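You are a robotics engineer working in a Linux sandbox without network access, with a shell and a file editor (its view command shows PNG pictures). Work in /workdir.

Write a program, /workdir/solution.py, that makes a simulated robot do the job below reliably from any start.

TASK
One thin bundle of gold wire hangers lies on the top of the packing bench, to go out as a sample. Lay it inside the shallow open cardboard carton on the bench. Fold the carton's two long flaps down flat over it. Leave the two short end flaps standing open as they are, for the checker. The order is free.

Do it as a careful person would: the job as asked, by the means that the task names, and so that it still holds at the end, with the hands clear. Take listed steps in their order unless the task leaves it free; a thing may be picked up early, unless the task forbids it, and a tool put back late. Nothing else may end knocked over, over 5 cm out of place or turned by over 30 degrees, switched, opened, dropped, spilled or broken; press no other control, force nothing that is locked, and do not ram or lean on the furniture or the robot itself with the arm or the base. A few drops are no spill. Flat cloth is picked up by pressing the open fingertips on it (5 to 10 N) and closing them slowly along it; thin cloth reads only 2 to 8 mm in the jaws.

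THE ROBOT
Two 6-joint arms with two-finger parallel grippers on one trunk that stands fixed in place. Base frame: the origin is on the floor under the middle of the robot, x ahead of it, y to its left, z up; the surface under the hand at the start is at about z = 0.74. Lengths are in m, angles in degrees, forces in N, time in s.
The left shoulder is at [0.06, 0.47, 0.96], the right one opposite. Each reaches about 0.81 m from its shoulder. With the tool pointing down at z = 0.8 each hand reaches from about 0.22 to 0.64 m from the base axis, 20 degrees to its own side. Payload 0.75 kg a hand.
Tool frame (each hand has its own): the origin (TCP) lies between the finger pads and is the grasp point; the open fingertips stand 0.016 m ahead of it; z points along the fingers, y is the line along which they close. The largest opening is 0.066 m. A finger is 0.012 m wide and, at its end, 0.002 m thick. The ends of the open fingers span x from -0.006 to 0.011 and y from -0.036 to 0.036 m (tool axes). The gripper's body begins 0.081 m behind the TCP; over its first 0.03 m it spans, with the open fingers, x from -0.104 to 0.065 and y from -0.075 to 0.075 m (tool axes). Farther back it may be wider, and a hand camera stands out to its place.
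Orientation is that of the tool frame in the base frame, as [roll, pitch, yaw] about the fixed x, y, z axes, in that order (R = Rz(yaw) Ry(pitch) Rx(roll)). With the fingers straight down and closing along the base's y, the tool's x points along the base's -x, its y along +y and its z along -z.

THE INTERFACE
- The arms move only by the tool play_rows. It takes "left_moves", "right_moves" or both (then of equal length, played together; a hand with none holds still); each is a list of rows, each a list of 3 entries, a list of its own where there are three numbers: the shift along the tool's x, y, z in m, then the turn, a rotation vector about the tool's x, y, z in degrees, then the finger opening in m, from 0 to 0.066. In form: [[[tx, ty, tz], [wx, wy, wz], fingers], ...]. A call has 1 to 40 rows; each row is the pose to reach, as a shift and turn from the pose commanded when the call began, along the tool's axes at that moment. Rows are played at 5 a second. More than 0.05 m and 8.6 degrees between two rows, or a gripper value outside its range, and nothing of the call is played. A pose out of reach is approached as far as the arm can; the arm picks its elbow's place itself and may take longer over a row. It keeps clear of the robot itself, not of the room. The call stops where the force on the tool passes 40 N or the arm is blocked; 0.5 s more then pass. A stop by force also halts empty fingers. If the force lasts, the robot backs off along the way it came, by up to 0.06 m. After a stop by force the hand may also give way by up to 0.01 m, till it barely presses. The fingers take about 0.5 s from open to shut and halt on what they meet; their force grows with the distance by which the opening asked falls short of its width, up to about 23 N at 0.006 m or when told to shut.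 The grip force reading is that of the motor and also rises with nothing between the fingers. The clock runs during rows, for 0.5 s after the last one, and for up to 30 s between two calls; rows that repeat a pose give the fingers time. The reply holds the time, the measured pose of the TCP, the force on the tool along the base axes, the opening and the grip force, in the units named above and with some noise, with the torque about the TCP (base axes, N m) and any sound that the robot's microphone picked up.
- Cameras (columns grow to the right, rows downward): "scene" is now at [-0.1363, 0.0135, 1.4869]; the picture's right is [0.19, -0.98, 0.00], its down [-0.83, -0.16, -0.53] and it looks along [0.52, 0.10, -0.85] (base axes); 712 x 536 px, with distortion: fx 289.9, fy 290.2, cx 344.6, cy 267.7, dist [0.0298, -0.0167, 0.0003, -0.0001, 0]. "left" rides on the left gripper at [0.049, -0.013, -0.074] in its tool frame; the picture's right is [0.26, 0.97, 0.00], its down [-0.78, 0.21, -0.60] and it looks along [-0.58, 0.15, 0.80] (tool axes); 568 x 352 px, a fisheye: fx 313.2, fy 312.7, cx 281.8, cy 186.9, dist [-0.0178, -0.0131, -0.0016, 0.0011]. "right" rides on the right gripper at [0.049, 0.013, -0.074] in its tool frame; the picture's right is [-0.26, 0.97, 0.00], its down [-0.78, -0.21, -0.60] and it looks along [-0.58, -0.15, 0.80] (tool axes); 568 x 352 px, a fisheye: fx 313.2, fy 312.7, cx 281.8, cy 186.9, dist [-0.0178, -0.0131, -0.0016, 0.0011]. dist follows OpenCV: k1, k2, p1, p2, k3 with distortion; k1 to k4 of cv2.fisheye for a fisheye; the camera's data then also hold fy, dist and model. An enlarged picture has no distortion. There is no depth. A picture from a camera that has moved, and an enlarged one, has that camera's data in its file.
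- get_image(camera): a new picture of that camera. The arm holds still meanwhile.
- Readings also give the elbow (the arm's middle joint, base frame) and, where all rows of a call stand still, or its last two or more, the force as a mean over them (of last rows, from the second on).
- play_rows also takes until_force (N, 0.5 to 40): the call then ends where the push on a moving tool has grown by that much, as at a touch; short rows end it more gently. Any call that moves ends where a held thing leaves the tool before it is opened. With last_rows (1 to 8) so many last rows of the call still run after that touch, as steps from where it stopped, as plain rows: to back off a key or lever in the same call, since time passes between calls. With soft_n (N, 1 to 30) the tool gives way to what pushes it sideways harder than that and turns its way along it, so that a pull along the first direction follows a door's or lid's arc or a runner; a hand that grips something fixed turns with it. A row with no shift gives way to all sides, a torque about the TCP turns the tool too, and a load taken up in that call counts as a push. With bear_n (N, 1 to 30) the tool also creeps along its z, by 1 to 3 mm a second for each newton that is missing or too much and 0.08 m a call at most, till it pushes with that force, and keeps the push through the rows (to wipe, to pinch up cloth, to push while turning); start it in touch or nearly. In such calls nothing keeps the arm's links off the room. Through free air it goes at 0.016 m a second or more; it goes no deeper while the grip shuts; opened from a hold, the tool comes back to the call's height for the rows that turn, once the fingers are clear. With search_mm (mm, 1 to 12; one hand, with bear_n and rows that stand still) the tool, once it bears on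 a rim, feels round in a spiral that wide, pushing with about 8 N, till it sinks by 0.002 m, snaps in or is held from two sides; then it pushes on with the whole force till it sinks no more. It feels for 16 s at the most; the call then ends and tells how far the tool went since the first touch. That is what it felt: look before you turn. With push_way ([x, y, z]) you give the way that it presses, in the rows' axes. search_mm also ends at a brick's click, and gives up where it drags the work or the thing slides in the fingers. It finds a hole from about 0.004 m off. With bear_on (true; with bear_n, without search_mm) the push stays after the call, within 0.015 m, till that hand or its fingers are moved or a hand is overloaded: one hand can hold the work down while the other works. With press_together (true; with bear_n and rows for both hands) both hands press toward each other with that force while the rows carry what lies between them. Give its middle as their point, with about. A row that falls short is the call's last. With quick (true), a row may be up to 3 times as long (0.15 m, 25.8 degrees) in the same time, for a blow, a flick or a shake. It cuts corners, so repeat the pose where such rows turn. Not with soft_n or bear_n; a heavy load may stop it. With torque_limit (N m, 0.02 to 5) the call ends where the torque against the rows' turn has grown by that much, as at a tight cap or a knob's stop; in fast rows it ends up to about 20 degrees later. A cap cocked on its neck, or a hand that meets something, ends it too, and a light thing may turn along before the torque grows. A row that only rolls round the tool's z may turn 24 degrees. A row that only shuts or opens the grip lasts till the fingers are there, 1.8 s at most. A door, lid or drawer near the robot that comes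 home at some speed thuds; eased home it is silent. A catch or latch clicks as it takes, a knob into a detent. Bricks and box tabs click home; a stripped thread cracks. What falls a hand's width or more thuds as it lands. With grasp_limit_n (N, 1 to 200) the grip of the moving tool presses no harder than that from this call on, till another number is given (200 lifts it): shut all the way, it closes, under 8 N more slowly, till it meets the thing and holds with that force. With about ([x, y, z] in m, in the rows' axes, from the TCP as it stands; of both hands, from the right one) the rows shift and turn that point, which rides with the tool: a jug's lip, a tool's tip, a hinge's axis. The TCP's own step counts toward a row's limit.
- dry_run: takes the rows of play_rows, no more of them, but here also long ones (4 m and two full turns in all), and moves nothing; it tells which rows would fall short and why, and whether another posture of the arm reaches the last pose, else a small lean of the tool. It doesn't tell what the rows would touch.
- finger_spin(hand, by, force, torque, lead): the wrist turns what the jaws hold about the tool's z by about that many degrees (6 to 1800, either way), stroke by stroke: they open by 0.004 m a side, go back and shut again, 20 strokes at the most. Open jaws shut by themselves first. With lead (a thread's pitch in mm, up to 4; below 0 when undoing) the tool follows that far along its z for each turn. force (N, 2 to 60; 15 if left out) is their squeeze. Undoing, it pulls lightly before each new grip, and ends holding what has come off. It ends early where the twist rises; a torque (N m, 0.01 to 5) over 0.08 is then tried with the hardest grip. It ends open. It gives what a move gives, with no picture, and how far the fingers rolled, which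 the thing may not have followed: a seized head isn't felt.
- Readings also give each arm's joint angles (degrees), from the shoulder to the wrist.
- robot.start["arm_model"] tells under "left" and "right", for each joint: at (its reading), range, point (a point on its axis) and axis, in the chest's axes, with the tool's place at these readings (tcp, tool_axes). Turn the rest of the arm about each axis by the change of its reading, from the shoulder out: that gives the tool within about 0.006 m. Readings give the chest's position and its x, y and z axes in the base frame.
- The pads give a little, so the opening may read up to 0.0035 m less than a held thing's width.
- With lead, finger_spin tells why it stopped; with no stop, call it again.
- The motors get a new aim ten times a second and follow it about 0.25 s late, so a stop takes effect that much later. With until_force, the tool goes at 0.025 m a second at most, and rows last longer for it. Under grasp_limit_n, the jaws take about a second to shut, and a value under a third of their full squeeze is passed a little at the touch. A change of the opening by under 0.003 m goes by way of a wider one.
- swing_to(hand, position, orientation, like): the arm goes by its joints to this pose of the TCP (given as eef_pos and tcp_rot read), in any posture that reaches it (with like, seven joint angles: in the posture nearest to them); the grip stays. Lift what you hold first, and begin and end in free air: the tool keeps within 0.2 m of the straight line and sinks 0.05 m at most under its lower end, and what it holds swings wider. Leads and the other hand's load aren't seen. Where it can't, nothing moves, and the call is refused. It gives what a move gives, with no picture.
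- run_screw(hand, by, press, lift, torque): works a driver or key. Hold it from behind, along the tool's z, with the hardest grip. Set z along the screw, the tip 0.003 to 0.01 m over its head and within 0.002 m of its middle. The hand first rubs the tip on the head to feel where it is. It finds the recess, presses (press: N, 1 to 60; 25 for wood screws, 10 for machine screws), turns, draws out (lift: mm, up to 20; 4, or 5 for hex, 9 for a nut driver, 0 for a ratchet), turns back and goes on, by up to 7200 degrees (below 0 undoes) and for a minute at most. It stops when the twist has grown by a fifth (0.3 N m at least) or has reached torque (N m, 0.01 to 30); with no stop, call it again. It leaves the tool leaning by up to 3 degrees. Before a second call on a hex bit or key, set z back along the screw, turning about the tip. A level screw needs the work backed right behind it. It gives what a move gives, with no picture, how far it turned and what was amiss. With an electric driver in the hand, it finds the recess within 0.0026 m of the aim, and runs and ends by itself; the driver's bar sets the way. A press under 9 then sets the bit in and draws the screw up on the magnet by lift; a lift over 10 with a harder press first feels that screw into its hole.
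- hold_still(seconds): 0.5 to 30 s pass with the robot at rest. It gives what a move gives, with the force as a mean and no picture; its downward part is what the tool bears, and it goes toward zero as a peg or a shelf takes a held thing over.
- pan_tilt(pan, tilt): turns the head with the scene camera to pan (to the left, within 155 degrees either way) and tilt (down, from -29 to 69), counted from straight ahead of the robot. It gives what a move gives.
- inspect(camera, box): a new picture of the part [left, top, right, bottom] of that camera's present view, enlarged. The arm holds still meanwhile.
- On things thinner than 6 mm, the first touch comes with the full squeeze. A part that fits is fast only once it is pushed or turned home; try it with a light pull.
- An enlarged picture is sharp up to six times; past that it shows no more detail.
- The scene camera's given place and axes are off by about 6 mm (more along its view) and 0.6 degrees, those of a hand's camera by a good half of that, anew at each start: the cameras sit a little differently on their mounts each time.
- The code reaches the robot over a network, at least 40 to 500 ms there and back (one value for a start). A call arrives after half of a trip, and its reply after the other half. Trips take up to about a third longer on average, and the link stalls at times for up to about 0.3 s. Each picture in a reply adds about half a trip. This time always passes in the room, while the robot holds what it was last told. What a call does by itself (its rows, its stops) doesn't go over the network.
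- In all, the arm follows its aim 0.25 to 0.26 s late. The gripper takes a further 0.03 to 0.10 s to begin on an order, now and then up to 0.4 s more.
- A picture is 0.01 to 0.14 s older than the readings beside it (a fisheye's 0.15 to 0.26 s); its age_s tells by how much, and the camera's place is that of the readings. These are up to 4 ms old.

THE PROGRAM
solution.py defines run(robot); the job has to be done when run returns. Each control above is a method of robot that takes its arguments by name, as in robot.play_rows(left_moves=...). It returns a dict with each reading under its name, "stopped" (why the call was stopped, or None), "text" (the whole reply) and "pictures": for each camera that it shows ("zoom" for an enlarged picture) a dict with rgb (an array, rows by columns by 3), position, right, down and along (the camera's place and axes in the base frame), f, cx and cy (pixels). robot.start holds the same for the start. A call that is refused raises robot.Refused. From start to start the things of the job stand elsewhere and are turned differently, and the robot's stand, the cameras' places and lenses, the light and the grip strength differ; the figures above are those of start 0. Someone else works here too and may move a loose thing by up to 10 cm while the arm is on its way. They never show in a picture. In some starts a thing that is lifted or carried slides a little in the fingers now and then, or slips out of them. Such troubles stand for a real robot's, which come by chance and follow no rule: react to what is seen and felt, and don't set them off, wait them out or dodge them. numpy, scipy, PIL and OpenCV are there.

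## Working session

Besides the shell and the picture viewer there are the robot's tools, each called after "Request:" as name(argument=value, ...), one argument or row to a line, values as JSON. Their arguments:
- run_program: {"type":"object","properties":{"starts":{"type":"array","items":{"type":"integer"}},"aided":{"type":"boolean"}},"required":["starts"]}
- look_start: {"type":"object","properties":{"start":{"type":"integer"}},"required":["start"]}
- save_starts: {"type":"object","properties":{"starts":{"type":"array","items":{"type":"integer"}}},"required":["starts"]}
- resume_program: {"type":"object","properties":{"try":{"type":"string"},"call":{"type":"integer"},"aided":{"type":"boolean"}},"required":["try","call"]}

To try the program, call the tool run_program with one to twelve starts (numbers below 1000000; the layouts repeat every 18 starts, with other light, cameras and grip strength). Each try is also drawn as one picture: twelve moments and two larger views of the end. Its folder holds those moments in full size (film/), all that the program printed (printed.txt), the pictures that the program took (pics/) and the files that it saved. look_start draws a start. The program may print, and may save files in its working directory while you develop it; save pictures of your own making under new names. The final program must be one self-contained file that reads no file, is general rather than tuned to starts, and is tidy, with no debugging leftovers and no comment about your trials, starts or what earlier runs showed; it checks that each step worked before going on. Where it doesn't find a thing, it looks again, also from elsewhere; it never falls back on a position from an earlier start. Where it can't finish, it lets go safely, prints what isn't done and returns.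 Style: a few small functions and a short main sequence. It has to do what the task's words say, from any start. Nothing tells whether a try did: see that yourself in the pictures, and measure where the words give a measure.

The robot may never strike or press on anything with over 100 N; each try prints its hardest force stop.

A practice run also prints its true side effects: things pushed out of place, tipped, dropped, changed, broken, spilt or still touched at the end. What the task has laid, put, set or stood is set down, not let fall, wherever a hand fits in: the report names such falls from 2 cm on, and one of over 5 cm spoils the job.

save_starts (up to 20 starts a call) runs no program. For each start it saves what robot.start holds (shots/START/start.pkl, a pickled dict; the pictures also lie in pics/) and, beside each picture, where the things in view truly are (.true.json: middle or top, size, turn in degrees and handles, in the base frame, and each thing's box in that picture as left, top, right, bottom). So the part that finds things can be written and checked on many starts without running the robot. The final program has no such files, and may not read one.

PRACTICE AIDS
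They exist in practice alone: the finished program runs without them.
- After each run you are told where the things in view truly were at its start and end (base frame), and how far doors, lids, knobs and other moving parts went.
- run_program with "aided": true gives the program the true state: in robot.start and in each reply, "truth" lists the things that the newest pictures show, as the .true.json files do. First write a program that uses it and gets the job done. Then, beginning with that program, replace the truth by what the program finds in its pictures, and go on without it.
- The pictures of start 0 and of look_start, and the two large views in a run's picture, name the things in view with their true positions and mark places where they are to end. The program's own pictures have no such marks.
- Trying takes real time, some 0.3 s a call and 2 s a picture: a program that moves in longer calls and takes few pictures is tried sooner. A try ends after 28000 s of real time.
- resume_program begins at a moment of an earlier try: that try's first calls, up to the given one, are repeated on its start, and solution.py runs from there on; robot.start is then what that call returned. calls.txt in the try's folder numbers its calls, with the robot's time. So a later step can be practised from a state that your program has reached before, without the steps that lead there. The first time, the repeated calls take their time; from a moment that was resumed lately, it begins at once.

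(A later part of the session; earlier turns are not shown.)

```bash
cd /workdir; cat dev/sol.py
```

```text
"""Lay the bundle of gold hangers in the open carton and fold its two long flaps over it.

The left hand lifts the bundle and passes it to the right hand, which reaches the carton.
Both things are found by fitting their shapes to the colours in the pictures.

Lengths are in m, angles in degrees. A "state" is x, y, z, roll, pitch, yaw in the base frame;
the carton's state goes on with the angles of its four flaps (0 upright, 90 flat).
The bundle's frame: x along its bottom bar, y toward its hook, origin in its middle.
The carton's frame: x along its length, origin in its middle, level with the long hinges.
"""
import contextlib
import itertools

import cv2
import numpy as np
from numpy.linalg import inv, norm
from scipy.spatial.transform import Rotation

RNG = np.random.default_rng(0)


class Setback(Exception):
    """A step did not work."""


# ---------------------------------------------------------------- geometry

def pose(x=0, y=0, z=0, roll=0, pitch=0, yaw=0):
    """A 4x4 pose; arrays give a stack of them."""
    state = np.stack(np.broadcast_arrays(x, y, z, roll, pitch, yaw), -1).astype(float)
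    matrix = np.tile(np.eye(4), state.shape[:-1] + (1, 1))
    matrix[..., :3, 3] = state[..., :3]
    matrix[..., :3, :3] = Rotation.from_euler('xyz', state[..., 3:], degrees=True).as_matrix()
    return matrix


def rotation(frame):
    return Rotation.from_matrix(frame[:3, :3])


def state_of(frame):
    return np.r_[frame[:3, 3], rotation(frame).as_euler('xyz', degrees=True)]


def place(states, points):
    """Points of a thing, in the base frame, for one state or for many."""
    frames = pose(*states.T[:6])
    return points @ frames[..., :3, :3].swapaxes(-1, -2) + frames[..., None, :3, 3]


def unit(vectors):
    return vectors / norm(vectors, axis=-1, keepdims=True)


def ramp(values, low, high):
    return np.clip((values - low) / (high - low), 0, 1)


# ---------------------------------------------------------------- shapes

def wire_model():
    """Points along the middle of the bundled wires, and the wires' direction at each."""
    half = np.array([(0, 24), (13, 13), (30, 3), (189, -71), (193, -75), (195, -80),
                     (195, -85), (192, -90), (187, -92.5), (0, -92.5)])
    hook = [(0, 24), (0, 46)] + [(0.5 + 20 * np.sin(a), 72 - 20 * np.cos(a))
                                 for a in np.radians(range(45, 300, 40))]
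    points, directions = [], []
    for line in (half, half * [-1, 1], hook):
        line = np.pad(line, ((0, 0), (0, 1))) / 1000
        for a, b in zip(line, line[1:]):
            count = max(1, round(norm(b - a) / 0.008))
            points += [a + (b - a) * (k + 0.5) / count for k in range(count)]
            directions += [unit(b - a)] * count
    return np.array(points), np.array(directions)


WIRE, WIRE_DIRECTION = wire_model()
WIRE_HALF_WIDTH, WIRE_HALF_HEIGHT = 0.0032, 0.012
BENCH = 0.74
HINGE_HEIGHT = 0.077
HINGE_Y, FLAP_LENGTH = 0.103, 0.097
LYING = -0.056  # the middle of a bundle that lies on the carton's floor, in the carton's frame
BODY = np.array(list(itertools.product((-0.2125, 0.2125), (-0.105, 0.105), (-HINGE_HEIGHT, -0.002))))
FLAPS = [  # outward direction, middle of the hinge, half width, length
    ((0, 1, 0), (0, HINGE_Y, 0), 0.2085, FLAP_LENGTH),
    ((0, -1, 0), (0, -HINGE_Y, 0), 0.2085, FLAP_LENGTH),
    ((1, 0, 0), (0.2105, 0, -0.005), 0.1, 0.095),
    ((-1, 0, 0), (-0.2105, 0, -0.005), 0.1, 0.095)]


def carton_corners(states):
    """For each state, the eight corners of the body and then four for each flap."""
    parts = [np.tile(BODY, (len(states), 1, 1))]
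    for angle, (outward, hinge, half, length) in zip(np.radians(states.T[6:]), FLAPS):
        along = np.cross(outward, (0, 0, half))
        up = length * (np.outer(np.cos(angle), (0, 0, 1)) - np.outer(np.sin(angle), outward))
        parts.append(hinge + np.stack([0 * up + along, up + along, up - along, 0 * up - along], 1))
    return place(states, np.concatenate(parts, 1))


# ---------------------------------------------------------------- pictures

def project(picture, points):
    axes = np.array([picture['right'], picture['down'], picture['along']])
    rays = (points - picture['position']) @ axes.T
    if picture.get('model') == 'fisheye':
        radius = np.hypot(rays[..., 0], rays[..., 1]) + 1e-9
        angle = np.arctan2(radius, rays[..., 2])
        scale = angle * np.polyval([*picture['dist'][::-1], 1], angle ** 2) / radius
    else:
        scale = 1 / np.maximum(rays[..., 2], 1e-3)
    focal = [picture['f'], picture.get('fy', picture['f'])]
    return rays[..., :2] * scale[..., None] * focal + [picture['cx'], picture['cy']]


def sample(image, pixels):
    return cv2.remap(image, pixels.astype(np.float32), None, cv2.INTER_LINEAR,
                     borderMode=cv2.BORDER_REPLICATE)


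def log_colours(picture):
    """Logarithms of red, green and blue; the offset undoes the toe of the sRGB curve."""
    smooth = cv2.GaussianBlur(picture['rgb'].astype(np.float32), (0, 0), 0.7)
    return [np.log(channel + 14) for channel in cv2.split(smooth)]


def gold_and_card(picture):
    """How much each pixel looks like gold wire, and how much like cardboard (0 to 1)."""
    r, g, b = log_colours(picture)
    grey = g - b <= max(0.42, np.percentile(g - b, 5))
    grey &= g >= np.median(g[grey])
    red, yellow = (tint - np.median(tint[grey]) for tint in (r - g, g - b))
    gold = ramp(0.45 * yellow - red, 0.02, 0.11) * ramp(red, -0.12, -0.05)
    return gold, ramp(yellow, 0.15, 0.35) * (1 - gold)


def bundle_score(picture, blur, near):
    """A function that rates bundle states close to `near`: gold on the wire and none beside it."""
    gold = cv2.GaussianBlur(gold_and_card(picture)[0], (0, 0), blur)
    rays = WIRE - (inv(pose(*near)) @ [*picture['position'], 1])[:3]
    distance = norm(rays, axis=1)
    across = unit(np.cross(WIRE_DIRECTION, rays))
    edge = WIRE_HALF_WIDTH * norm(across[:, :2], axis=1) + WIRE_HALF_HEIGHT * abs(across[:, 2])
    margin = 1.5 * blur * distance / picture['f']
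    inner, outer = np.maximum(edge - margin, 0), edge + margin
    probes = np.concatenate([WIRE + across * d[:, None] for d in (inner, -inner, outer, -outer)])
    pixels = project(picture, place(near, WIRE))
    weight = (((pixels > 0) & (pixels < gold.shape[::-1])).all(1) + 1e-6) / distance
    weights = np.kron([0.5, 0.5, -0.5, -0.5], weight / weight.sum())
    return lambda states: sample(gold, project(picture, place(states, probes))) @ weights


def carton_score(picture, blur, near):
    """A function that rates carton states: cardboard just inside the outline and none outside."""
    scale = min(1, 1.5 / blur)
    card = cv2.resize(gold_and_card(picture)[1], None, fx=scale, fy=scale, interpolation=cv2.INTER_AREA)
    perimeter = 1.6 * scale * picture['f'] / norm(near[:3] - picture['position'])
    rim = (card - cv2.GaussianBlur(card, (0, 0), 2 * blur * scale)) / (0.8 * blur * scale * perimeter)

    def covered(corners):
        mask = np.zeros(rim.shape, np.uint8)
        for face in (cv2.convexHull(corners[:8]), *corners[8:].reshape(4, 4, 2)):
            cv2.fillConvexPoly(mask, face, 1, shift=4)
        return cv2.mean(rim, mask)[0] * cv2.countNonZero(mask)

    def score(states):
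        pixels = (project(picture, carton_corners(states)) + 0.5) * scale - 0.5
        return np.array([covered(c) for c in (16 * pixels).round().astype(np.int32)])
    return score


def fit(scorer, picture, guess, spread, blurs=(16, 8, 4, 2)):
    """The best state within a few `spread` of the guess, and its score (cross-entropy search)."""
    offset, covariance = np.zeros(len(guess)), np.eye(len(guess))
    for blur in blurs:
        score = scorer(picture, blur, guess + offset * spread)
        for _ in range(8):
            trials = RNG.multivariate_normal(offset, covariance, 200)
            merit = score(guess + trials * spread) - 0.003 * (trials ** 2).sum(1)
            best = trials[np.argsort(-merit)[:25]]
            covariance = (covariance + (best - offset).T @ (best - offset) / len(best)) / 2
            offset = best.mean(0)
        covariance = 2 * covariance + 0.001 * np.eye(len(guess))
    state = guess + offset * spread
    return state, score(state[None])[0]


def track(scorer, picture, guess, tight, wide):
    """Fit close to the guess, unless a place farther off explains the picture clearly better."""
    near = fit(scorer, picture, guess, tight, blurs=(6, 2))
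    far = max((fit(scorer, picture, guess, wide) for _ in range(2)), key=lambda result: result[1])
    return far if far[1] > near[1] + 0.05 else near


def search(scorer, picture, lying, spread):
    """Look over the whole bench for a thing that lies as in the state `lying`."""
    states = np.tile(lying, (20000, 1))
    states[:, [0, 1, 5]] = RNG.uniform((0.2, -0.5, -180), (0.7, 0.8, 180), (len(states), 3))
    score = scorer(picture, 5, np.r_[picture['position'][:2] + [0.1, 0], lying[2:]])
    scores = np.concatenate([score(batch) for batch in np.split(states, 40)])
    fits = [fit(scorer, picture, states[k], spread, blurs=(4, 2)) for k in np.argsort(-scores)[:5]]
    return max(fits, key=lambda result: result[1])[0]


def lies_flat(picture, carton, side):
    """Does a plain face cover this half of the carton and end at the darker gap in the middle?"""
    x, y = np.meshgrid(np.arange(-0.15, 0.15, 0.002), np.arange(-0.002, 0.085, 0.002))
    grid = np.stack([x, side * y, 0 * x + 0.002], -1)
    light = sample(log_colours(picture)[1], project(picture, place(carton, grid)))
    face, gap = light[10:], light[:7]
    return (np.percentile(abs(face[3:] - face[:-3]), 99) < 0.1
            and np.median(face[0] - gap.min(0)) > 0.15)


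# ---------------------------------------------------------------- the robot

OPEN, SHUT = 0.066, 0.0
WRIST_LENGTH = 0.2
EASY_REACH, FULL_REACH = 0.56, 0.585  # from shoulder to wrist


class Head:
    """The scene camera."""

    def __init__(self, robot):
        self.robot = robot
        self.picture = None

    def look(self, pan, tilt):
        self.robot.pan_tilt(pan=pan, tilt=tilt)
        self.picture = self.robot.get_image(camera='scene')['pictures']['scene']
        return self.picture

    def zoom(self, centre, half):
        """An enlarged picture of a level square in the room."""
        size = np.array(self.picture['rgb'].shape[1::-1])
        corners = np.array(list(itertools.product((-half, half), (-half, half), (0,))))
        pixels = project(self.picture, centre[:3] + corners)
        box = np.r_[np.clip(pixels.min(0), 0, size - 60), np.clip(pixels.max(0), 60, size)]
        return self.robot.inspect(camera='scene', box=box.astype(int).tolist())['pictures']['zoom']


class Arm:
    """One arm. `grasp` is where its hand holds the bundle, in the bundle's frame."""

    def __init__(self, robot, side, shoulder, rest, grasp):
        self.robot, self.side, self.rest, self.grasp = robot, side, rest, grasp
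        self.shoulder = np.array(shoulder)
        self.reading = robot.start
        self.aim, self.opening = self.now, OPEN
        self.depot = None  # a pose of the hand from which what it holds can be set down

    @property
    def now(self):
        return pose(*self.reading[self.side + '_eef_pos'], *self.reading[self.side + '_tcp_rot'])

    @property
    def holding(self):
        return self.opening == SHUT and self.reading[self.side + '_grip_width'] > 0.003

    @property
    def lag(self):
        """How far the hand stands above its aim."""
        return (self.now - self.aim)[2, 3]

    def stretch(self, frame):
        """The distance from shoulder to wrist with the hand at this pose."""
        return norm((frame @ [0, 0, -WRIST_LENGTH, 1])[:3] - self.shoulder)

    def wait(self):
        self.reading = self.robot.hold_still(seconds=0.5)

    def picture(self):
        self.wait()
        return self.robot.get_image(camera=self.side)['pictures'][self.side]

    def play(self, goal, step, rows=1):
        """Go straight to a pose in one call; tell whether the call ran to its end."""
        change = inv(self.aim) @ goal
        shift, turn = change[:3, 3], rotation(change).as_rotvec(degrees=True)
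        rows = int(np.clip(np.ceil(max(norm(shift) / step, norm(turn) / (250 * step))), rows, 40))
        moves = [[(shift * k / rows).tolist(), (turn * k / rows).tolist(), self.opening]
                 for k in range(1, rows + 1)]
        self.reading = self.robot.play_rows(**{self.side + '_moves': moves})
        arrived = (not self.reading['stopped'] and 'out of reach' not in self.reading['text']
                   and norm((self.now - goal)[:3, 3]) < 0.05)
        self.aim = goal if arrived else self.now
        return arrived

    def move(self, goal, step=0.03):
        """Go to a pose, or as near as the arm reaches. Joint friction alone can trip the
        force stop, so a stopped move is taken up again more slowly."""
        while self.stretch(goal) > FULL_REACH:
            goal = pose(*0.003 * unit(self.shoulder - goal[:3, 3])) @ goal
        held = self.holding
        for slower in (1, 2, 3, 3):
            arrived = self.play(goal, step / slower)
            if held and not self.holding:
                raise Setback('the bundle slipped out of the %s hand' % self.side)
            if arrived:
                return
        raise Setback('the %s arm is blocked' % self.side)

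    def steer(self, goal, step=0.012):
        """Go the rest of the way to a pose, making up for how far the soft arm trails its aim."""
        self.move(goal @ inv(self.now) @ self.aim, step)

    def grip(self, opening):
        self.opening = opening
        for _ in range(3):
            if self.play(self.aim, 0.01, rows=4):
                return

    def lower(self, limit, lag=0.013, step=0.006):
        """Go down in small steps until the hand stays behind by `lag`: it rests on something."""
        for _ in range(round(limit / step)):
            if self.lag > lag or not self.play(pose(z=-step) @ self.aim, 0.004):
                return

    def touch_down(self):
        """Bring the fingertips down to the surface, then take the pressure off them."""
        free = self.lag
        self.lower(0.024, free + 0.004, 0.003)
        self.move(pose(z=self.lag - free + 0.003) @ self.aim)

    def rise(self):
        if self.aim[2, 3] < 1.0:
            self.move(pose(z=1.0 - self.aim[2, 3]) @ self.aim, 0.02)

    def park(self):
        self.rise()
        self.opening = OPEN
        self.move(self.rest)

    def let_go(self):
        self.grip(0.04)
        self.move(self.aim @ pose(z=-0.07), 0.02)
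        self.park()


# ---------------------------------------------------------------- finding the things

HEAD_VIEWS = [(10, 54), (35, 54), (-15, 54), (10, 42)]
BUNDLE_ON_BENCH = np.array([0, 0, BENCH + 0.014, 0, 0, 0])
CARTON_ON_BENCH = np.array([0, 0, BENCH + HINGE_HEIGHT, 0, 0, 0, -20, -20, -30, -30])
# How far off a guess may be, for each number of the state.
BUNDLE_TIGHT = np.array([0.005, 0.005, 0.003, 1.5, 1.5, 1.5])
BUNDLE_LOOSE = np.array([0.015, 0.015, 0.008, 3, 3, 5])
BUNDLE_SWUNG = np.array([0.015, 0.015, 0.015, 8, 14, 7])
CARTON_TIGHT = np.array([0.006, 0.006, 0.002, 0.2, 0.2, 1.5, 3, 3, 2, 2])
CARTON_LOOSE = np.array([0.03, 0.03, 0.005, 0.5, 0.5, 6, 10, 10, 10, 10])
SAG = pose(roll=7)  # the bundle's bar hangs down in the fingers
# The least score of a thing in plain view, and of one that is partly hidden.
CLEARLY_SEEN, PARTLY_SEEN = 0.3, 0.12


def find(head, name, scorer, lying, spread, half):
    """Search the bench for a thing, turning the head elsewhere as long as it is not seen."""
    for view in HEAD_VIEWS:
        state = search(scorer, head.look(*view), lying, spread)
        state, score = fit(scorer, head.zoom(state, half), state, spread, blurs=(8, 4, 2))
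        if score > CLEARLY_SEEN:
            return state
    raise Setback('the %s was not found' % name)


def find_carton(head, lying=CARTON_ON_BENCH):
    return find(head, 'carton', carton_score, lying, CARTON_LOOSE, 0.3)


def find_bundle(head):
    return pose(*find(head, 'bundle', bundle_score, BUNDLE_ON_BENCH, BUNDLE_LOOSE, 0.24))


def follow_carton(head, carton):
    """The carton's present state, and a close picture of it."""
    picture = head.zoom(carton[:3] + [0, 0, 0.04], 0.3)
    state, score = track(carton_score, picture, carton, CARTON_TIGHT, CARTON_LOOSE)
    if score < CLEARLY_SEEN:
        state = find_carton(head, carton)
        picture = head.zoom(state, 0.3)
    return state, picture


def confirm_carton(head, carton):
    """As follow_carton, for a hand that is already on its way to where the carton stood."""
    state, picture = follow_carton(head, carton)
    if norm((state - carton)[:2]) > 0.025 or abs(state - carton)[5] > 8:
        raise Setback('the carton has moved')
    return state, picture


def look_at_held(head, arm):
    """The pose of the bundle that hangs in this hand."""
    arm.wait()
    guess = state_of(arm.now @ inv(arm.grasp) @ SAG)
    state, score = track(bundle_score, head.zoom(guess, 0.24), guess, BUNDLE_LOOSE, BUNDLE_SWUNG)
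    if score < PARTLY_SEEN or not arm.holding:
        raise Setback('the bundle is not seen in the %s hand' % arm.side)
    return pose(*state)


def is_laid(head, carton):
    """Does the whole bundle lie inside the carton, well below its rim?"""
    carton, picture = follow_carton(head, carton)
    frame = pose(*carton[:6])
    fits = [track(bundle_score, picture, state_of(frame @ pose(z=LYING, yaw=turn)),
                  BUNDLE_TIGHT, BUNDLE_SWUNG) for turn in (0, 180)]
    state, score = max(fits, key=lambda result: result[1])
    top = place(state_of(inv(frame) @ pose(*state)), WIRE)[:, 2].max()
    return score > PARTLY_SEEN and top < -0.02


# ---------------------------------------------------------------- the steps

HANDOVER = pose(0.31, 0.01, 1.02, -9, -4, -105)  # of the bundle, where both hands reach it
HOVER = 0.245  # at this height over its place the tilted bundle clears the flaps


def home_in(arm, bundle, back, height):
    """Find the bundle with the hand's camera from `back` (a shift of the bundle),
    then put the open fingers round its shoulder, `height` over the wires' middle."""
    for _ in range(3):
        state, score = fit(bundle_score, arm.picture(), state_of(bundle), [0.012] * 3 + [3] * 3)
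        if score < 0.2:
            raise Setback('the bundle is not in front of the %s hand' % arm.side)
        bundle = pose(*state)
        above = bundle @ pose(*back) @ arm.grasp
        if norm((above - arm.now)[:3, 3]) < 0.008:
            break
        arm.steer(above)
    arm.steer(bundle @ pose(*np.multiply(back, 0.45)) @ arm.grasp)
    goal = bundle @ pose(z=height) @ arm.grasp
    for _ in range(3):
        arm.steer(goal)
        if norm((goal - arm.now)[:3, 3]) < 0.003:
            break


def clasp(arm):
    arm.grip(SHUT)
    if not arm.holding:
        raise Setback('the %s hand closed on nothing' % arm.side)


def set_down(arm):
    """Take the bundle to the hand's depot, lower it until it rests, and let go."""
    arm.rise()
    arm.move(pose(z=0.22) @ arm.depot, 0.02)
    arm.move(pose(z=0.04) @ arm.depot, 0.012)
    arm.lower(0.09)
    arm.let_go()


def pick_up(head, arms):
    """Lift the bundle by one shoulder. The grip goes right down to the bench,
    since the bundle's weight pries a shallow one open."""
    bundle = find_bundle(head)
    arm = min(arms, key=lambda arm: arm.stretch(bundle @ arm.grasp))
    if arm.stretch(bundle @ arm.grasp) > FULL_REACH:
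        raise Setback('the bundle is out of reach')
    arm.move(pose(z=0.2) @ bundle @ arm.grasp)
    arm.opening = 0.055
    arm.move(pose(z=0.057) @ bundle @ arm.grasp, 0.02)
    home_in(arm, bundle, (0, 0, 0.057), 0.009)
    arm.touch_down()
    clasp(arm)
    arm.depot = arm.aim
    arm.move(pose(z=0.05) @ arm.aim, 0.012)
    arm.move(pose(z=0.2) @ arm.aim, 0.02)
    if look_at_held(head, arm)[2, 2] < np.cos(np.radians(25)):
        set_down(arm)
        raise Setback('the bundle hung askew')


def hand_over(head, giver, taker):
    """Pass the bundle on; the taker grips its other shoulder."""
    giver.move(HANDOVER @ giver.grasp, 0.02)
    bundle = look_at_held(head, giver)
    back = (0.026, -0.012, 0.059)
    taker.move(bundle @ pose(0.1, -0.012, 0.096) @ taker.grasp)
    taker.move(bundle @ pose(*back) @ taker.grasp, 0.02)
    home_in(taker, bundle, back, -0.003)
    clasp(taker)
    giver.let_go()


def in_carton(carton, turn, lead, shift, height, tilt):
    """A pose of the bundle over its place, tilted and shifted toward the side that leads."""
    return (pose(*carton[:3], yaw=carton[5] + turn)
            @ pose(0, -lead * shift, LYING + height, roll=lead * tilt))


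def easiest_way_in(arm, carton):
    """The bundle's turn in the carton, and whether its bar (+1) or its hook (-1) goes in first."""
    def effort(way):
        high, low = in_carton(carton, *way, 0, HOVER, 15), in_carton(carton, *way, 0, 0, 5)
        twisted = rotation(inv(HANDOVER) @ low).magnitude() > np.radians(135)
        stretch = max(arm.stretch(bundle @ inv(SAG) @ arm.grasp) for bundle in (high, low))
        return stretch + 0.015 * (way[1] < 0) + twisted
    return min(itertools.product((0, 180), (1, -1)), key=effort)


def lay_in(head, arm, carton, way):
    """Lower the bundle one side first, slide that side to its wall, then let the other side down."""
    hold = inv(look_at_held(head, arm)) @ arm.now
    arm.move(in_carton(carton, *way, -0.006, HOVER, 15) @ hold, 0.02)
    for height in (0.19, 0.14, 0.10, 0.07):
        arm.wait()
        carton, picture = confirm_carton(head, carton)
        guess = state_of(arm.now @ inv(hold))
        state, score = track(bundle_score, picture, guess, BUNDLE_TIGHT, BUNDLE_SWUNG)
        if score > PARTLY_SEEN:
            hold = inv(pose(*state)) @ arm.now
        arm.steer(in_carton(carton, *way, -0.006, height, 15) @ hold)
    for height, tilt in ((0.06, 15), (0.04, 12), (0.022, 5)):
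        arm.steer(in_carton(carton, *way, 0.008, height, tilt) @ hold, 0.007)
    arm.lower(0.054)
    arm.let_go()


def pack(head, left, right):
    """Get the bundle into the carton from wherever it is; return the carton's state."""
    carton = find_carton(head)
    way = easiest_way_in(right, carton)
    right.depot = in_carton(carton, *way, 0, 0, 0) @ right.grasp
    if not (left.holding or right.holding):
        if is_laid(head, carton):
            return carton
        pick_up(head, (left, right))
    if left.holding:
        hand_over(head, left, right)
    lay_in(head, right, carton, way)
    if not is_laid(head, carton):
        raise Setback('the bundle does not lie on the floor of the carton')
    return carton


def fingertip(arm, point, heading):
    """The pose that puts the shut fingertips at a point, leaning only as much as the reach needs."""
    toward = unit((arm.shoulder - point) * [1, 1, 0])
    for lean in range(30):
        frame = pose(*point)
        frame[:3, :3] = Rotation.from_rotvec(lean * np.cross((0, 0, 1), toward), degrees=True).as_matrix()
        frame = frame @ pose(z=0.016, roll=180, yaw=heading)
        if arm.stretch(frame) < EASY_REACH:
            break
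    return frame


def easiest_way_over(arms, carton, y):
    """The arm that best reaches a point beside the carton at this y, and that point's x."""
    def effort(choice):
        arm, x = choice
        point = place(carton, np.array([[x, y, 0]]))[0]
        crowded = max(0, min(point[0] - 0.33, -0.15 - point[1]))  # toward the stacked boxes
        return norm(point - arm.shoulder) + 0.5 * abs(x) + 3 * crowded
    return min(itertools.product(arms, (-0.14, -0.07, 0, 0.07, 0.14)), key=effort)


def fold(head, arms, carton, flap):
    """Sweep one long flap over with a shut hand and press it flat; return the carton's state."""
    carton = follow_carton(head, carton)[0]
    side, splay = FLAPS[flap][0][1], np.radians(max(10, -carton[6 + flap]))
    outside, low = HINGE_Y + FLAP_LENGTH * np.sin(splay) + 0.04, 0.075 * np.cos(splay) - 0.017
    arm, x = easiest_way_over(arms, carton, side * outside)
    heading = carton[5] + 90 * np.sign(pose(*carton[:6])[:3, 1] @ (arm.shoulder - carton[:3]))
    path = [(x, outside, 0.2), (x, outside, 0.125), (x, outside, low), (x, 0.12, 0.06),
            (0.9 * x, 0.07, 0.06), (0.8 * x, 0.045, 0.04), (0.7 * x, 0.04, 0.012)]
    above, *sweep = (fingertip(arm, point, heading) for point in place(carton, np.array(path) * [1, side, 1]))
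    arm.grip(SHUT)
    arm.move(above)
    confirm_carton(head, carton)
    for frame in sweep:
        arm.move(frame, 0.015)
    arm.lower(0.048)
    arm.park()
    carton[6 + flap] = 90
    carton, picture = follow_carton(head, carton)
    if not lies_flat(picture, carton, side):
        raise Setback('a long flap does not lie flat')
    return carton


def far_flap_first(carton):
    """The numbers of the two long flaps, the one farther from the robot first."""
    return (0, 1) if np.sin(np.radians(carton[5])) < 0 else (1, 0)


def retreat(arm):
    """Clear the work: a loaded hand rises and keeps hold, an empty one goes to its rest."""
    arm.wait()
    if arm.holding:
        arm.rise()
    elif arm.aim is not arm.rest:
        arm.let_go()


def persist(arms, tries, step, *arguments):
    """Do a step, and begin it anew after a setback."""
    for left_over in reversed(range(tries)):
        try:
            return step(*arguments)
        except Setback as setback:
            print('Setback:', setback)
            for arm in arms[::-1]:
                retreat(arm)
            if not left_over:
                raise


def give_up(arms):
    for arm in arms:
        if arm.holding:
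            with contextlib.suppress(Setback):
                set_down(arm)


def run(robot):
    head = Head(robot)
    left = Arm(robot, 'left', shoulder=(0.06, 0.47, 0.96), rest=pose(0.3, 0.45, 1.08, 180, 0, 180),
               grasp=pose(-0.026, 0.005, 0, 180, -25, 25))
    right = Arm(robot, 'right', shoulder=(0.06, -0.47, 0.96), rest=pose(0.2, -0.33, 1.12, 180, 0, 180),
                grasp=pose(0.028, 0.004, 0, 180, 28, -25))
    arms = (left, right)
    missing = 'the bundle is not in the carton and the long flaps are not folded'
    try:
        right.park()
        left.park()
        carton = persist(arms, 5, pack, head, left, right)
        missing = 'the long flaps do not both lie flat'
        for flap in far_flap_first(carton):
            carton = persist(arms, 3, fold, head, arms, carton, flap)
        print('Done: the bundle lies in the carton under the two folded long flaps.')
    except (Setback, robot.Refused) as reason:
        print('Not done: %s (%s).' % (missing, reason))
        give_up(arms)
```

```bash
cd /workdir; cat dev/wrap.py; cat dev/sum.sh dev/show.sh; cat dev/logs.py; ls dev
```

```text
# ================================================================ DEV LOGGING
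import pickle as _pk, sys as _sys, traceback as _tb
np.set_printoptions(suppress=True, linewidth=250)
_F=open('dev.txt','w',buffering=1)
def _p(*a): _F.write(' '.join(map(str,a))+'\n')
_print=print
def print(*a): _print(*a);_p('>>>',*a)
_LOG=[];_FITS=[];_ST={}
def _tr(truth,name):
    out={}
    for t in truth or []:
        if t['name']==name: out.update(t)
    return out
def _tag():
    f=_sys._getframe(2);names=[]
    while f is not None:
        if f.f_code.co_name in('find','look_at_held','home_in','clasp','touch_down','let_go','pick_up','hand_over','lay_in','is_laid','fold','retreat','park','lower','grip','set_down','pack'): names.append(f.f_code.co_name)
        f=f.f_back
    return '/'.join(n for n in names[::-1] if n!='pack')
def _brief(truth):
    b=_tr(truth,'thin hanger bundle');c=_tr(truth,'sample carton')
    return 'B %s %s tilt %s z%s C %s %s fl %s'%(b.get('centre'),b.get('yaw'),b.get('tilt'),b.get('foot_top_z'),(c.get('centre') or c.get('top') or [0])[:2],c.get('yaw'),[_tr(truth,'sample carton %s flap'%n).get('now') for n in('back','front','right','left')])
class _Proxy:
    def __init__(s,robot): s._r=robot;s.start=robot.start;s.Refused=robot.Refused;s.n=0
    def __getattr__(s,name):
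        def call(**kw):
            r=getattr(s._r,name)(**kw);s.n+=1;tag=_tag()
            if 'left_eef_pos' in r: _ST['r']=r
            for k,p in (r.get('pictures') or {}).items():
                p['_k']=len(_LOG)
                _LOG.append(dict(tag=tag,cam=k,pic=p,truth=r.get('truth'),n=s.n,L=pose(*_ST['r']['left_eef_pos'],*_ST['r']['left_tcp_rot']),R=pose(*_ST['r']['right_eef_pos'],*_ST['r']['right_tcp_rot']),fits=[]))
                if r.get('truth'): _p('  #%d pic %s %s %s'%(s.n,k,tag,_brief(r['truth'])))
            _ST['n']=s.n;_ST['tag']=tag
            return r
        return call
_play=Arm.play
def _play2(s,goal,*a,**k):
    st=_play(s,goal,*a,**k);r=s.reading;g=lambda n:r[s.side+'_'+n]
    _p('#%d t%.0f %s %s at %s err %s %s F %s w %s/%s q %s %s'%(_ST['n'],r['clock'],_ST['tag'],s.side[0],g('eef_pos'),((s.now-goal)[:3,3]*1000).round().astype(int),rotation(s.now@inv(goal)).as_rotvec(degrees=True).round(1),np.round(g('contact_force')).astype(int),g('grip_width'),g('finger_force'),np.delete(np.round(g('joint angles')),2).astype(int),'' if st else 'STOP '+(r['stopped'] or 'short '+' '.join(l for l in r['text'].split('\n') if 'out of reach' in l)[50:])[:75]),('| '+_brief(r['truth'])) if r.get('truth') and('lay_in' in _ST['tag'] or 'fold' in _ST['tag'] or 'grip' in _ST['tag']) else '')
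    return st
Arm.play=_play2
_fit=fit;_track=track;_depth=[0]
def _note(kind,scorer,pic,guess,res):
    if pic is not None and '_k' in pic: _LOG[pic['_k']]['fits'].append((kind,scorer.__name__,guess,res))
    if pic['rgb'].shape[0]!=536: _p('    %s %s score %.2f state %s d %s'%(kind,scorer.__name__[:6],res[1],res[0].round(3),((res[0]-guess)[:6]*[1000,1000,1000,1,1,1]).round(1)))
def fit(scorer,pic,guess,*a,**k):
    res=_fit(scorer,pic,guess,*a,**k)
    if not _depth[0]: _note('fit',scorer,pic,guess,res)
    return res
def track(scorer,pic,guess,*a,**k):
    _depth[0]+=1;res=_track(scorer,pic,guess,*a,**k);_depth[0]-=1
    _note('track',scorer,pic,guess,res)
    return res
_run=run
def run(robot):
    _ST['r']=robot.start
    try: _run(_Proxy(robot))
    finally: _pk.dump(_LOG,open('log.pkl','wb'))
#!/bin/bash
# one short summary for each try of a run
for d in /workdir/runs/$1_start*; do r=$(basename $d); echo "== $r"
/workdir/dev/show.sh $r 'STOP|>>>' 200
python3 - $d/dev.txt <<'P'
import re,sys
L=open(sys.argv[1]).read().split('\n')
def w(tag,side):
    return [re.search(r' w (\S+)',l).group(1) for l in L if re.match(r'#\d+ t\d+ %s %s at'%(tag,side),l)]
sc=[];tag=''
for l in L:
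    m=re.match(r'\s+#\d+ pic \w+ (\S+)',l)
    if m: tag=m.group(1).split('/')[-1];sc.append(' '+tag[:6]+':')
    m=re.search(r'(carton|bundle) score (\S+)',l)
    if m: sc.append(m.group(1)[0]+m.group(2).replace('0.','.'))
print('  wl',w('hand_over','l')[:1],'wr',w('lay_in','r')[:1],'minelbow',min([int(re.search(r'q \[ *\S+ +\S+ +(\S+)',l).group(1)) for l in L if re.match(r'#\d+ t\d+ lay_in\S* r at',l)] or [0]),'maxF',max(round(sum(int(x)**2 for x in re.search(r'F \[([^]]*)',l).group(1).split())**.5) for l in L if re.match(r'#\d+ t',l)))
print('  '+''.join(sc))
P
done
#!/bin/bash
# show.sh run pattern
grep -E "$2" /workdir/runs/$1/dev.txt | sed -E 's/ z\[[^]]*\]//; s/, (None|-30.0|-30.1|-29.9), (None|-30.0|-30.1|-29.9)\]/]/; s/stopped in (row [0-9]+) \([a-z ]*\): the /\1 /; s/force on the tool passed its l[a-z 0-9(]*/force/; s/  +/ /g; s/\[ /[/g' | cut -c1-${3:-230}
import pickle,glob,re
def logs(pat):
    for f in sorted(glob.glob('/workdir/runs/%s/log.pkl'%pat)):
        for k,l in enumerate(pickle.load(open(f,'rb'))):
            l['run']=f.split('/')[-2];l['k']=k
            yield l
def tr(l,name):
    out={}
    for t in l['truth'] or []:
        if t['name']==name: out.update(t)
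    return out
base.py
e1.py
e2.py
e3.py
e4.py
e5.py
e6.py
e7.py
e8.py
ik.py
lay.py
logs.py
shape.py
show.sh
sol.py
sol_v1.py
sum.sh
t.py
t1.py
t2.py
t3.py
t4.py
t5.py
tv.py
util.py
v1.py
vc.py
vis.py
wrap.py
```

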